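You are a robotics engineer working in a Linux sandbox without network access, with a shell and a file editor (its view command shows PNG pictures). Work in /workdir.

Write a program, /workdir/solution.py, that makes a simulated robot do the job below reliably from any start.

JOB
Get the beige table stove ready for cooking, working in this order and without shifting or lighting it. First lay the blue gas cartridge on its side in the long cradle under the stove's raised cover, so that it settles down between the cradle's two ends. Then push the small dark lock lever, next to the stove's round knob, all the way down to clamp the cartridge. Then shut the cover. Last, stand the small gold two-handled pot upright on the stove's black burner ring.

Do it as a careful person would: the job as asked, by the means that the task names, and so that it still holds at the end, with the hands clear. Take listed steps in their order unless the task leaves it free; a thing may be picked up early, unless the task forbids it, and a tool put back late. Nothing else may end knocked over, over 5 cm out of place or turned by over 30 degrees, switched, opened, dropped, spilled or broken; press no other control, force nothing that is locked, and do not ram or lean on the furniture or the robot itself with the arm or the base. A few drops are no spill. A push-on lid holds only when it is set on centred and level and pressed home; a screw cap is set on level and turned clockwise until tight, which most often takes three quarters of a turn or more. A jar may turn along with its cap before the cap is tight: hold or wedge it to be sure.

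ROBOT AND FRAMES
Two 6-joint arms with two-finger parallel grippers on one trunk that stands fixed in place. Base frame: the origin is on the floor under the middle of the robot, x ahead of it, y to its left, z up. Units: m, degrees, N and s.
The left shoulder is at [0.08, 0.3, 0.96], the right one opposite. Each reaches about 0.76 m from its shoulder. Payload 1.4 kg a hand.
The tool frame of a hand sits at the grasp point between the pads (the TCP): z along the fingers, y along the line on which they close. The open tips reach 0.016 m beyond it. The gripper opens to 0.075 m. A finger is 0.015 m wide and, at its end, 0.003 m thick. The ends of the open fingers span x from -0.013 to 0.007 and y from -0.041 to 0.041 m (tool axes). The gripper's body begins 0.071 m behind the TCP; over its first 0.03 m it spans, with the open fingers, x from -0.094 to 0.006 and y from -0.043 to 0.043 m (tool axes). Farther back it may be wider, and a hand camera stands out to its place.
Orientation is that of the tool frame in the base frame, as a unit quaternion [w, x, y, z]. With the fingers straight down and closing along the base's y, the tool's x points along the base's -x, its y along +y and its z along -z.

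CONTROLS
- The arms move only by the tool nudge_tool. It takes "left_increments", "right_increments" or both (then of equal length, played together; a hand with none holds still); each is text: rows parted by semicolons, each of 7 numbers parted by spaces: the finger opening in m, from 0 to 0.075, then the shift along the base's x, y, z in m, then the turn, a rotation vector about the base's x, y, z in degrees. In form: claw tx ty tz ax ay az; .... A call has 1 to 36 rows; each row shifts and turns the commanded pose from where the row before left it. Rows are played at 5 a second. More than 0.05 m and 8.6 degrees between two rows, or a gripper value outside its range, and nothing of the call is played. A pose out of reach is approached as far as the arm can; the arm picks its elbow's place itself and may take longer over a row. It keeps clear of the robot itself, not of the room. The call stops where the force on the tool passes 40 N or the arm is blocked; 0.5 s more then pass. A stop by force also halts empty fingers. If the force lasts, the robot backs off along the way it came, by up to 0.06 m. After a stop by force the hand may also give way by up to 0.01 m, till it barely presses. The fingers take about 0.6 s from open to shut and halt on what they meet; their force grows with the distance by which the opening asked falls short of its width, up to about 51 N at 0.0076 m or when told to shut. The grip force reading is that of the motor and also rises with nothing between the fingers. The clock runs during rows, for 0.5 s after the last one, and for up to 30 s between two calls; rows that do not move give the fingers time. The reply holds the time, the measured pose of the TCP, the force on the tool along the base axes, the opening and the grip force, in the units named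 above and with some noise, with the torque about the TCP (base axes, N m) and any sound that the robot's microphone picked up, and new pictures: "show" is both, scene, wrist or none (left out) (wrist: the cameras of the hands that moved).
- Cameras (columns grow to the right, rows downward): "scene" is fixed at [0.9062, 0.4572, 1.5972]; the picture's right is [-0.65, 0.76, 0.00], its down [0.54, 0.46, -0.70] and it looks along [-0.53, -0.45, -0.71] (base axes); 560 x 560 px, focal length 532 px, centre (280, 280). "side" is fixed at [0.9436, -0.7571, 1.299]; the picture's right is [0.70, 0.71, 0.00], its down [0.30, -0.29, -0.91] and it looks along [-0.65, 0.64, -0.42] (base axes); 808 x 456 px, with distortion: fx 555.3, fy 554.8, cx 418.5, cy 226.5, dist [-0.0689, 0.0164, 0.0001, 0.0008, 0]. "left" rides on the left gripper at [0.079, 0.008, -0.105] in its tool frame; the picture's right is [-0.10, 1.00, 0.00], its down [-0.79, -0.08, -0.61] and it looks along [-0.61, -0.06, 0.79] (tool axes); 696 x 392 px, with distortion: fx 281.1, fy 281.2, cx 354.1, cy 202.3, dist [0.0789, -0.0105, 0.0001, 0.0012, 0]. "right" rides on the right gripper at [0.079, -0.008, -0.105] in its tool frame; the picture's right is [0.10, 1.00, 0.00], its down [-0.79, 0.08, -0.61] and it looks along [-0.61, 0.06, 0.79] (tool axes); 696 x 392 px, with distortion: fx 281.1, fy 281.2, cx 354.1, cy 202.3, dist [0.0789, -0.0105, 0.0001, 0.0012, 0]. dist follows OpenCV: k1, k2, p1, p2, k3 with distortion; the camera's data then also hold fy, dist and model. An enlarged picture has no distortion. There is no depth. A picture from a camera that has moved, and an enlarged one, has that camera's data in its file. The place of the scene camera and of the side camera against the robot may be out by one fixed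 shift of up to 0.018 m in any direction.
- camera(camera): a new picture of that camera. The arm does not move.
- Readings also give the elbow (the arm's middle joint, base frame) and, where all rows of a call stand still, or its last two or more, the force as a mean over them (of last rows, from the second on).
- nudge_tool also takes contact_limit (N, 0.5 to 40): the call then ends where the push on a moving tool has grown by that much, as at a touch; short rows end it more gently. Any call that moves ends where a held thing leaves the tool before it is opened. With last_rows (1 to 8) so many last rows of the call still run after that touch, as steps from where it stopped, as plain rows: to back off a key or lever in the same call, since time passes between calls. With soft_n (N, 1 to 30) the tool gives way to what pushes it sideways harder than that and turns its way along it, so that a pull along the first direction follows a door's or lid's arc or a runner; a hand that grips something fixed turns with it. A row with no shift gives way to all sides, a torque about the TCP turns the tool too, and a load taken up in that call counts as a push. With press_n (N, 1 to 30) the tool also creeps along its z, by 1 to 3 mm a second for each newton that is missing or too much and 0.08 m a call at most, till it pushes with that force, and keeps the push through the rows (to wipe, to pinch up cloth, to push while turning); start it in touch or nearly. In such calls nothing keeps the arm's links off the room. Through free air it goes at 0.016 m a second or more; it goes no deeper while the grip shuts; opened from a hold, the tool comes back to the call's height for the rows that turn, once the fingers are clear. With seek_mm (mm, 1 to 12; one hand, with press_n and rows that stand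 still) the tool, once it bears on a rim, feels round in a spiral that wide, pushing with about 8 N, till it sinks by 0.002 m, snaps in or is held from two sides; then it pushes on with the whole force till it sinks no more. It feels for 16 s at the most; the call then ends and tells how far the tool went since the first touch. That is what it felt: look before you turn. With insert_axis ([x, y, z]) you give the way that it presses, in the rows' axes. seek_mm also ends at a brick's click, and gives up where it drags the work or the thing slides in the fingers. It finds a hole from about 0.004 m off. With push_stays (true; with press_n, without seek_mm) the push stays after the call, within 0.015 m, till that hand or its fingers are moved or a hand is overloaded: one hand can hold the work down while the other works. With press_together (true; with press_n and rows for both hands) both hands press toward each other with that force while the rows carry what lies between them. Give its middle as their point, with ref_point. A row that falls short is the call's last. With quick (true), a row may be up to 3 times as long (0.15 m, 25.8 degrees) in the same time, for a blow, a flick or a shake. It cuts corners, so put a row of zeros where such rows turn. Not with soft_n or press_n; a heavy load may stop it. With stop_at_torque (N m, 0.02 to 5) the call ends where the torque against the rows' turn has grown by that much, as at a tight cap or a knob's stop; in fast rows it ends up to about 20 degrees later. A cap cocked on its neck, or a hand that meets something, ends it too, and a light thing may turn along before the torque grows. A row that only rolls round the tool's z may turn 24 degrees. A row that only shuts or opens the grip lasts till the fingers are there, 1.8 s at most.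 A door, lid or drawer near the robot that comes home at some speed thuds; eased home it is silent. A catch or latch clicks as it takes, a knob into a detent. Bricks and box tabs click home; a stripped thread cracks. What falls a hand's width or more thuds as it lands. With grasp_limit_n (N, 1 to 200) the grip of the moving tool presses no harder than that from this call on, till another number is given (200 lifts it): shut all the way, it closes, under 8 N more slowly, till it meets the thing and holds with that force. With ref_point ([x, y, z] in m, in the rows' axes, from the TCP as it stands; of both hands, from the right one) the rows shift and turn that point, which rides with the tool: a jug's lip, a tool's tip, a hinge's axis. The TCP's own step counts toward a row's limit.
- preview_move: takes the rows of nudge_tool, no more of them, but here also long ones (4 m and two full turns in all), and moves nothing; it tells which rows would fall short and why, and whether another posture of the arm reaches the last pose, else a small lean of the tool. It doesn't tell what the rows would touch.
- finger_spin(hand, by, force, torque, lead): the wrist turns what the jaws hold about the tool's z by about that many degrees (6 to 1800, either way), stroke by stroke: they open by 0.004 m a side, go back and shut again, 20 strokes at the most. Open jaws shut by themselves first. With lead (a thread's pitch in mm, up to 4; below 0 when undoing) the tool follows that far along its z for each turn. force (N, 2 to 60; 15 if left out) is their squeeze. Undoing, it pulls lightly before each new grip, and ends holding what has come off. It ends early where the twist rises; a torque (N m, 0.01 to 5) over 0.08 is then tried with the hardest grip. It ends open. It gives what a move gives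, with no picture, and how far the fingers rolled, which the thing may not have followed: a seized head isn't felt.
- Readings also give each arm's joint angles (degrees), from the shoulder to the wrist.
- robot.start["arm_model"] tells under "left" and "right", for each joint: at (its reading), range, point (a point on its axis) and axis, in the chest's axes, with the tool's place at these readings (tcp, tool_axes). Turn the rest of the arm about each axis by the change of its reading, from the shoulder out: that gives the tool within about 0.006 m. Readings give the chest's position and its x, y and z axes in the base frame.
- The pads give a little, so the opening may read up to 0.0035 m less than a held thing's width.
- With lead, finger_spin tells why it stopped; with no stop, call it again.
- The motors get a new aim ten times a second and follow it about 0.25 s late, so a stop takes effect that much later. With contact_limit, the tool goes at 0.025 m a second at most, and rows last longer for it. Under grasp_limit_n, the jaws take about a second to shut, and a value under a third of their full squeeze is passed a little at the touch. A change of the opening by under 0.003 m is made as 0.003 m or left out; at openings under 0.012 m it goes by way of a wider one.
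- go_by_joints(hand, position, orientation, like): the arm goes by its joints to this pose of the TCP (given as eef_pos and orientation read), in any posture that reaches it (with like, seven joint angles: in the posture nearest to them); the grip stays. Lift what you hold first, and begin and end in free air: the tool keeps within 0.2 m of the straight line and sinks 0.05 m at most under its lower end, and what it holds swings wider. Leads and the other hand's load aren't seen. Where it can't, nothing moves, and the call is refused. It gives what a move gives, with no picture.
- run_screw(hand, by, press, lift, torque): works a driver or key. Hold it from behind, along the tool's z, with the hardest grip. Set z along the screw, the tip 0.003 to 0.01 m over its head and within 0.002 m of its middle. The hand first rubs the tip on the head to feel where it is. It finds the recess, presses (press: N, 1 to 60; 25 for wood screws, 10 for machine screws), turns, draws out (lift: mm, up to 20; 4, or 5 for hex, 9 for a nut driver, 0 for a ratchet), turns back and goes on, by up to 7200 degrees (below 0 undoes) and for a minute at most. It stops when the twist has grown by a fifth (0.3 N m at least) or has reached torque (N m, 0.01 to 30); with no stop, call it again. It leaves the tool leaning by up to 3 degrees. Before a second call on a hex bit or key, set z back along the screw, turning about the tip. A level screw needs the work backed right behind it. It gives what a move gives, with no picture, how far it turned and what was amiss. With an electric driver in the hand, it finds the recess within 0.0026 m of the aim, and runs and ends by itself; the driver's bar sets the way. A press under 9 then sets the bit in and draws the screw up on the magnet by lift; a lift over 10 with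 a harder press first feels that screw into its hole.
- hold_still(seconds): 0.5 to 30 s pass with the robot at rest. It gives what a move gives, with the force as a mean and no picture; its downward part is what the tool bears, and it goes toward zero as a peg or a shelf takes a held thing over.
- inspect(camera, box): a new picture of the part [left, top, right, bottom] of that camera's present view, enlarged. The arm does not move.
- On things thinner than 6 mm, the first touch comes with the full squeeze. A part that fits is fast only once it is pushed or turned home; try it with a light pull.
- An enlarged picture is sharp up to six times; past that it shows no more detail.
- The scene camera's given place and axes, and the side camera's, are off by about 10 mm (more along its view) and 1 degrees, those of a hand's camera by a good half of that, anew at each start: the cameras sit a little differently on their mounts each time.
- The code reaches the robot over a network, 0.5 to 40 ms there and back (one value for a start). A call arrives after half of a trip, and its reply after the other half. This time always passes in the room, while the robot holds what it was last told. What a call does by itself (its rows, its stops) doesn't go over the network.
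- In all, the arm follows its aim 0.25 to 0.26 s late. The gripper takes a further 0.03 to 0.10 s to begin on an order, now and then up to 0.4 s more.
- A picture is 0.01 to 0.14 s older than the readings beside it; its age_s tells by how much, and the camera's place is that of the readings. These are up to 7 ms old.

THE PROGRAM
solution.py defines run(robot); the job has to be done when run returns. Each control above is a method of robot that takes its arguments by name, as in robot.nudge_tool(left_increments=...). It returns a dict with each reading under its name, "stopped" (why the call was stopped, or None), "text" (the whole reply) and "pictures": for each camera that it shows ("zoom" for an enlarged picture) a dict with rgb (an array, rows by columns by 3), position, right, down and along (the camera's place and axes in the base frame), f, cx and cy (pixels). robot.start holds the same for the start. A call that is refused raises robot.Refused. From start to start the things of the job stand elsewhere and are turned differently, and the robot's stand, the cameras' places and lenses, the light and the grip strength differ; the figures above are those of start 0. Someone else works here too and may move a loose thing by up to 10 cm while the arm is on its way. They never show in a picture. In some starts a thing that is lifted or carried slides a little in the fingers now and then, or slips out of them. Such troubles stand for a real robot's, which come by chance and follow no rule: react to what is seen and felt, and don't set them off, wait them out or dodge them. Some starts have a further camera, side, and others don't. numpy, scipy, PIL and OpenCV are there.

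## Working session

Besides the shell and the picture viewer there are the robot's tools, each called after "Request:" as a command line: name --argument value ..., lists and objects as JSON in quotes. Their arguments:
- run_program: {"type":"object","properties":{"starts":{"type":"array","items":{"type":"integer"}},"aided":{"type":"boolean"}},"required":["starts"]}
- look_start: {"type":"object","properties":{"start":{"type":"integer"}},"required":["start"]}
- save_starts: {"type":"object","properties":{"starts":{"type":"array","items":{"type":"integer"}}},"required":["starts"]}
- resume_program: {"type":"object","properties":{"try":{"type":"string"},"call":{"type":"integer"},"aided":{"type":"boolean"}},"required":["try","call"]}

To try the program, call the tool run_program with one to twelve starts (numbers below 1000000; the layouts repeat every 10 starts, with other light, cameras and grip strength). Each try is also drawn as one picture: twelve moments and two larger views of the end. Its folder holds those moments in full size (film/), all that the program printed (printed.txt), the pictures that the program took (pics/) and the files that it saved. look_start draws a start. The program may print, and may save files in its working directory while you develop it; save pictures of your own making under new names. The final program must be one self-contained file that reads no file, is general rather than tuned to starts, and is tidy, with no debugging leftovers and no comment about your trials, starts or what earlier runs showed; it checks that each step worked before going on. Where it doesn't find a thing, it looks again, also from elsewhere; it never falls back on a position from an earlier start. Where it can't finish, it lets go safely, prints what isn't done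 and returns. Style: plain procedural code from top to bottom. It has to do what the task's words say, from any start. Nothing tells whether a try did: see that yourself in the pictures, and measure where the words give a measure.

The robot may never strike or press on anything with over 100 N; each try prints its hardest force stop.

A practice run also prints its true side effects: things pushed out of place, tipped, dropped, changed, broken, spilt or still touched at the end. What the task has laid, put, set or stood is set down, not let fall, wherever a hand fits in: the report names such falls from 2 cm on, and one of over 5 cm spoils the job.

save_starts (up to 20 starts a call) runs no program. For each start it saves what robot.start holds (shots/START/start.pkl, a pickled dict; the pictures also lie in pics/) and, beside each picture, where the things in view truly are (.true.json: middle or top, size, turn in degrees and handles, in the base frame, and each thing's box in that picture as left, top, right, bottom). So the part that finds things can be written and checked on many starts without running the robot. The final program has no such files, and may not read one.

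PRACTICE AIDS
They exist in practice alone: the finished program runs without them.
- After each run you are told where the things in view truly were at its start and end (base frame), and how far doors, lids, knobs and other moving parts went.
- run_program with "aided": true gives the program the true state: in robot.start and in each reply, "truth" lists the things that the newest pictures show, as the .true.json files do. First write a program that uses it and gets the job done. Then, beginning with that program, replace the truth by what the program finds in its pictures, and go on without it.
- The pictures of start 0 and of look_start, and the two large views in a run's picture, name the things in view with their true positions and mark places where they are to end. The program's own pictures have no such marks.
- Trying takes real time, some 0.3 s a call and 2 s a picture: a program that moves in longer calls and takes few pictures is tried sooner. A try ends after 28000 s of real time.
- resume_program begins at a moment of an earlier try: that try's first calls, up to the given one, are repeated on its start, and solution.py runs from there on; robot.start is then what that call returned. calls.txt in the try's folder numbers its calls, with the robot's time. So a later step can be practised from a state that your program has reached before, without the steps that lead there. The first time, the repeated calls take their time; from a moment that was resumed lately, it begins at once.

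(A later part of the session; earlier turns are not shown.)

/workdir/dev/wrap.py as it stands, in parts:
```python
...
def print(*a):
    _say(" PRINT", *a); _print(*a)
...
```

View /workdir/runs/038_start537643/film.png

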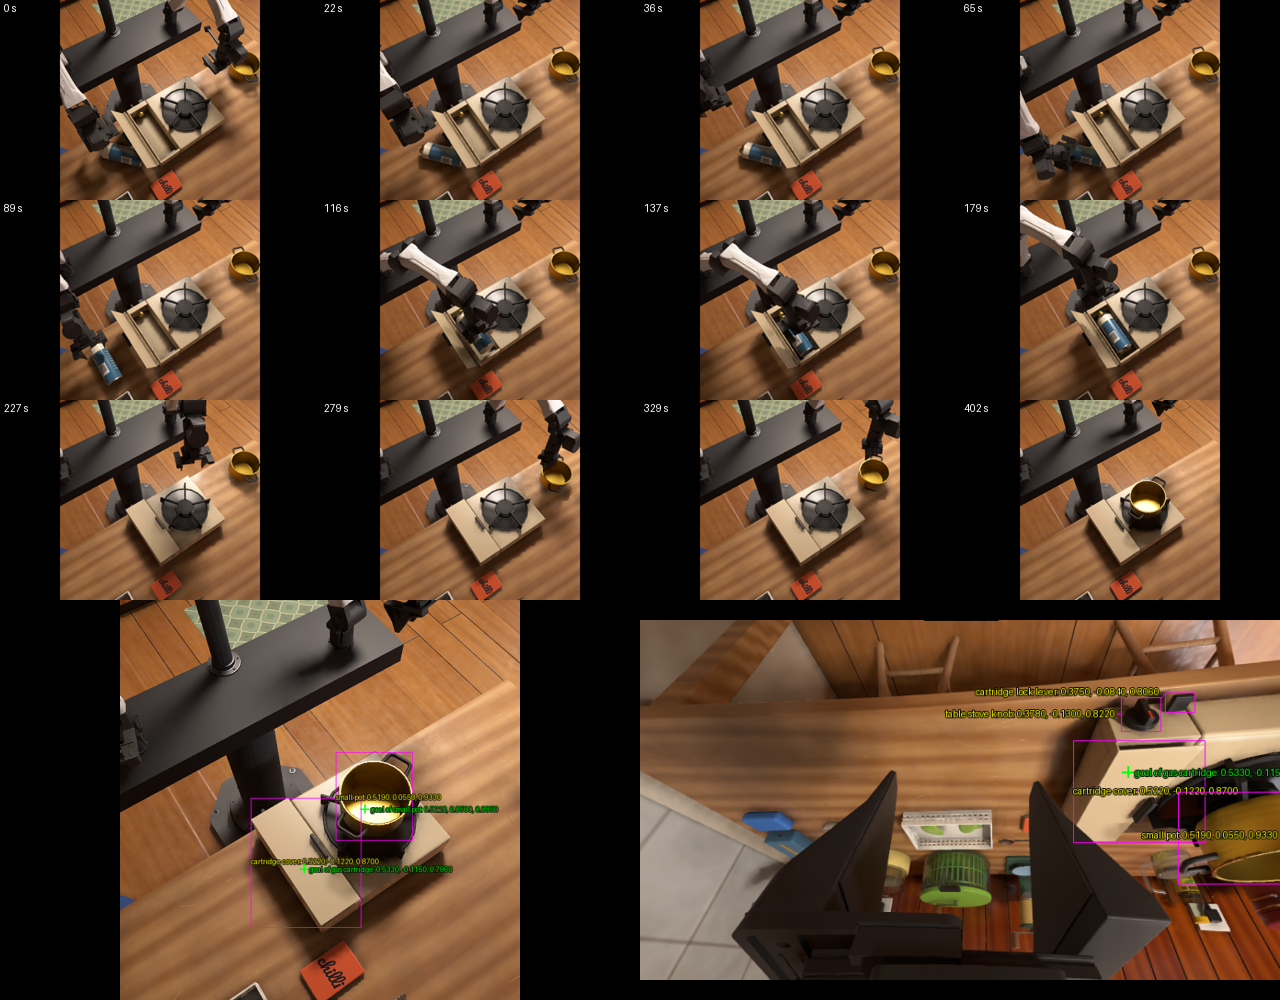

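```bash
cd /workdir && rm -f v.png && python3 -c "
from PIL import Image
import glob
d='runs/038_start425092/pics/'
fs=[d+n+'_right.png' for n in ('078','085','096','099','102','106')]
ims=[Image.open(f).convert('RGB') for f in fs]
w,h=ims[0].size
M=Image.new('RGB',(2*w,3*h))
for i,im in enumerate(ims): M.paste(im.resize((w,h)),((i%2)*w,(i//2)*h))
M.save('v.png')
print(M.size)
"; ls runs/038_start425092 runs/038_start425092/film
```

```text
(1392, 1176)
runs/038_start425092:
calls.txt
film
film.png
pics
printed.txt
solution.py

runs/038_start425092/film:
00_0s.png
01_15s.png
02_31s.png
03_45s.png
04_69s.png
05_91s.png
06_110s.png
07_136s.png
08_166s.png
09_191s.png
10_231s.png
11_270s.png
```

View /workdir/v.png

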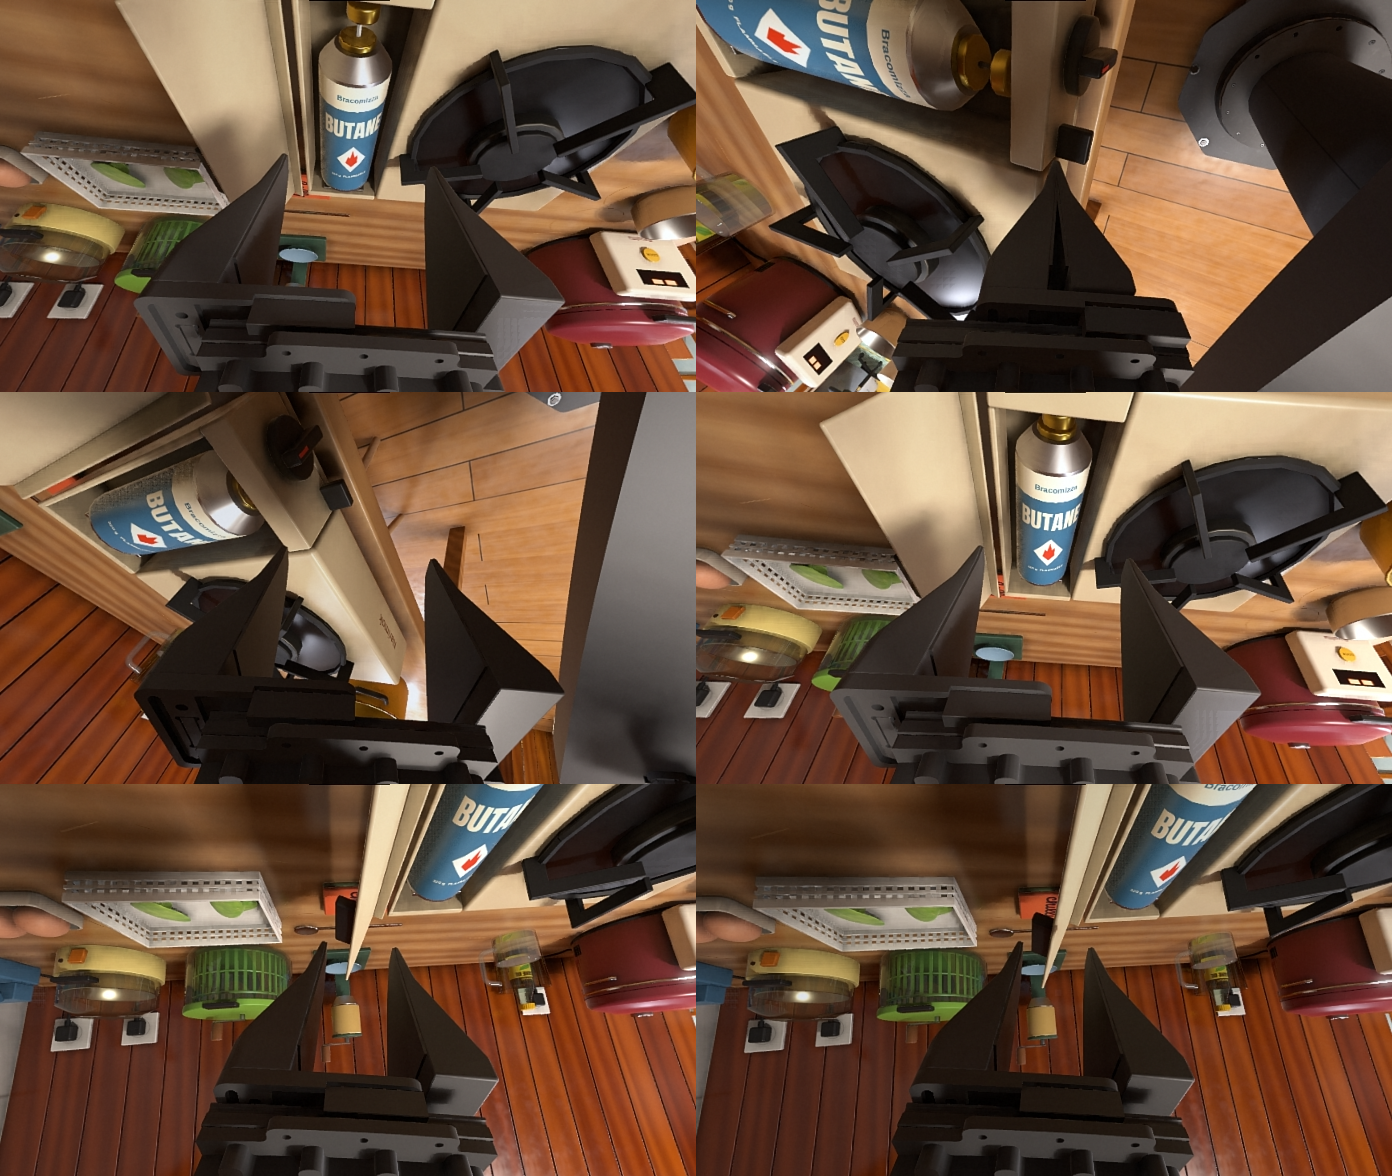

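View /workdir/runs/038_start425092/film.png

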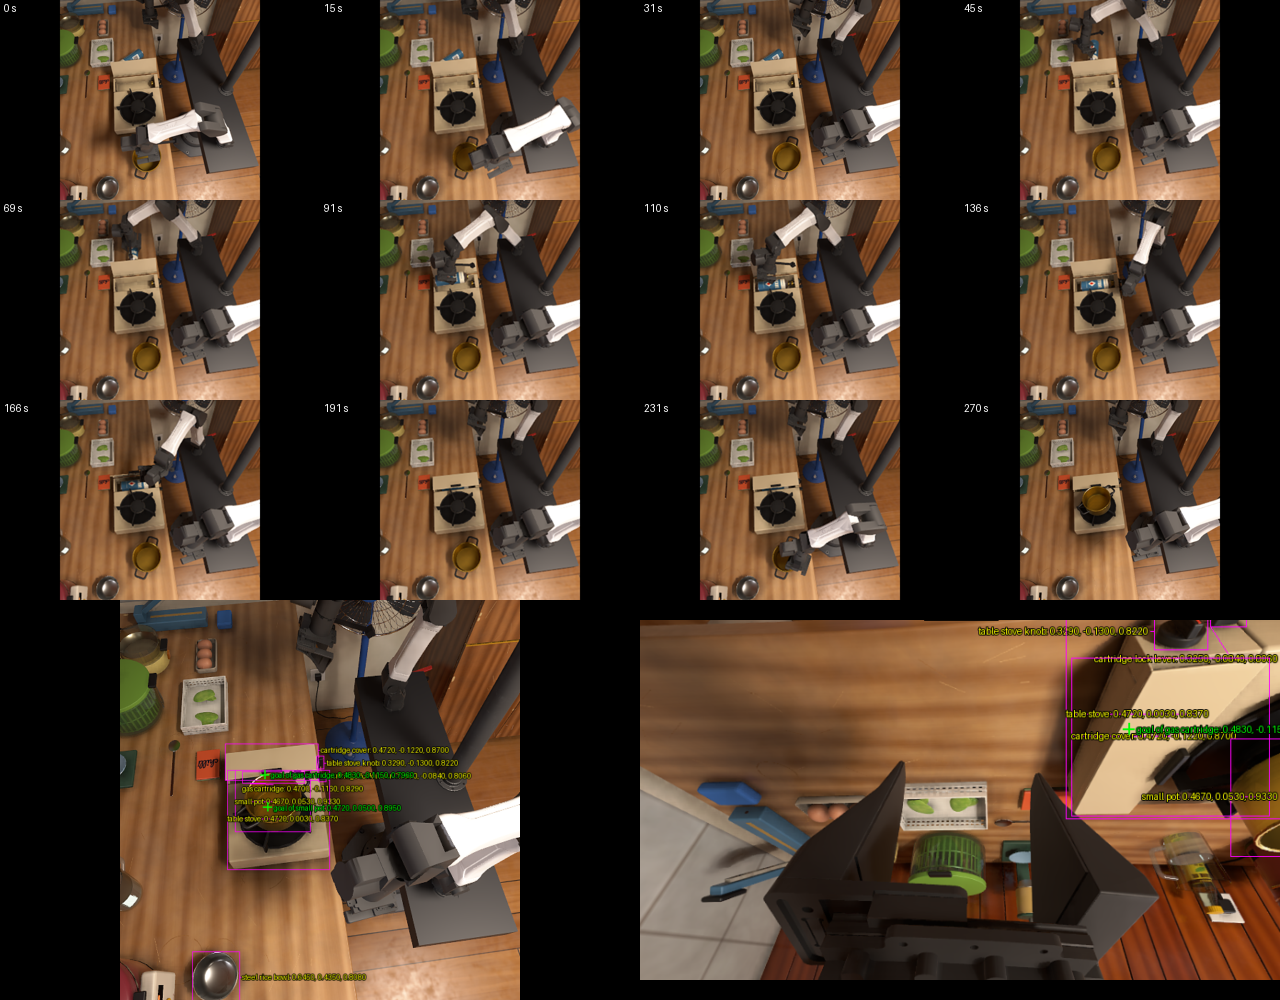

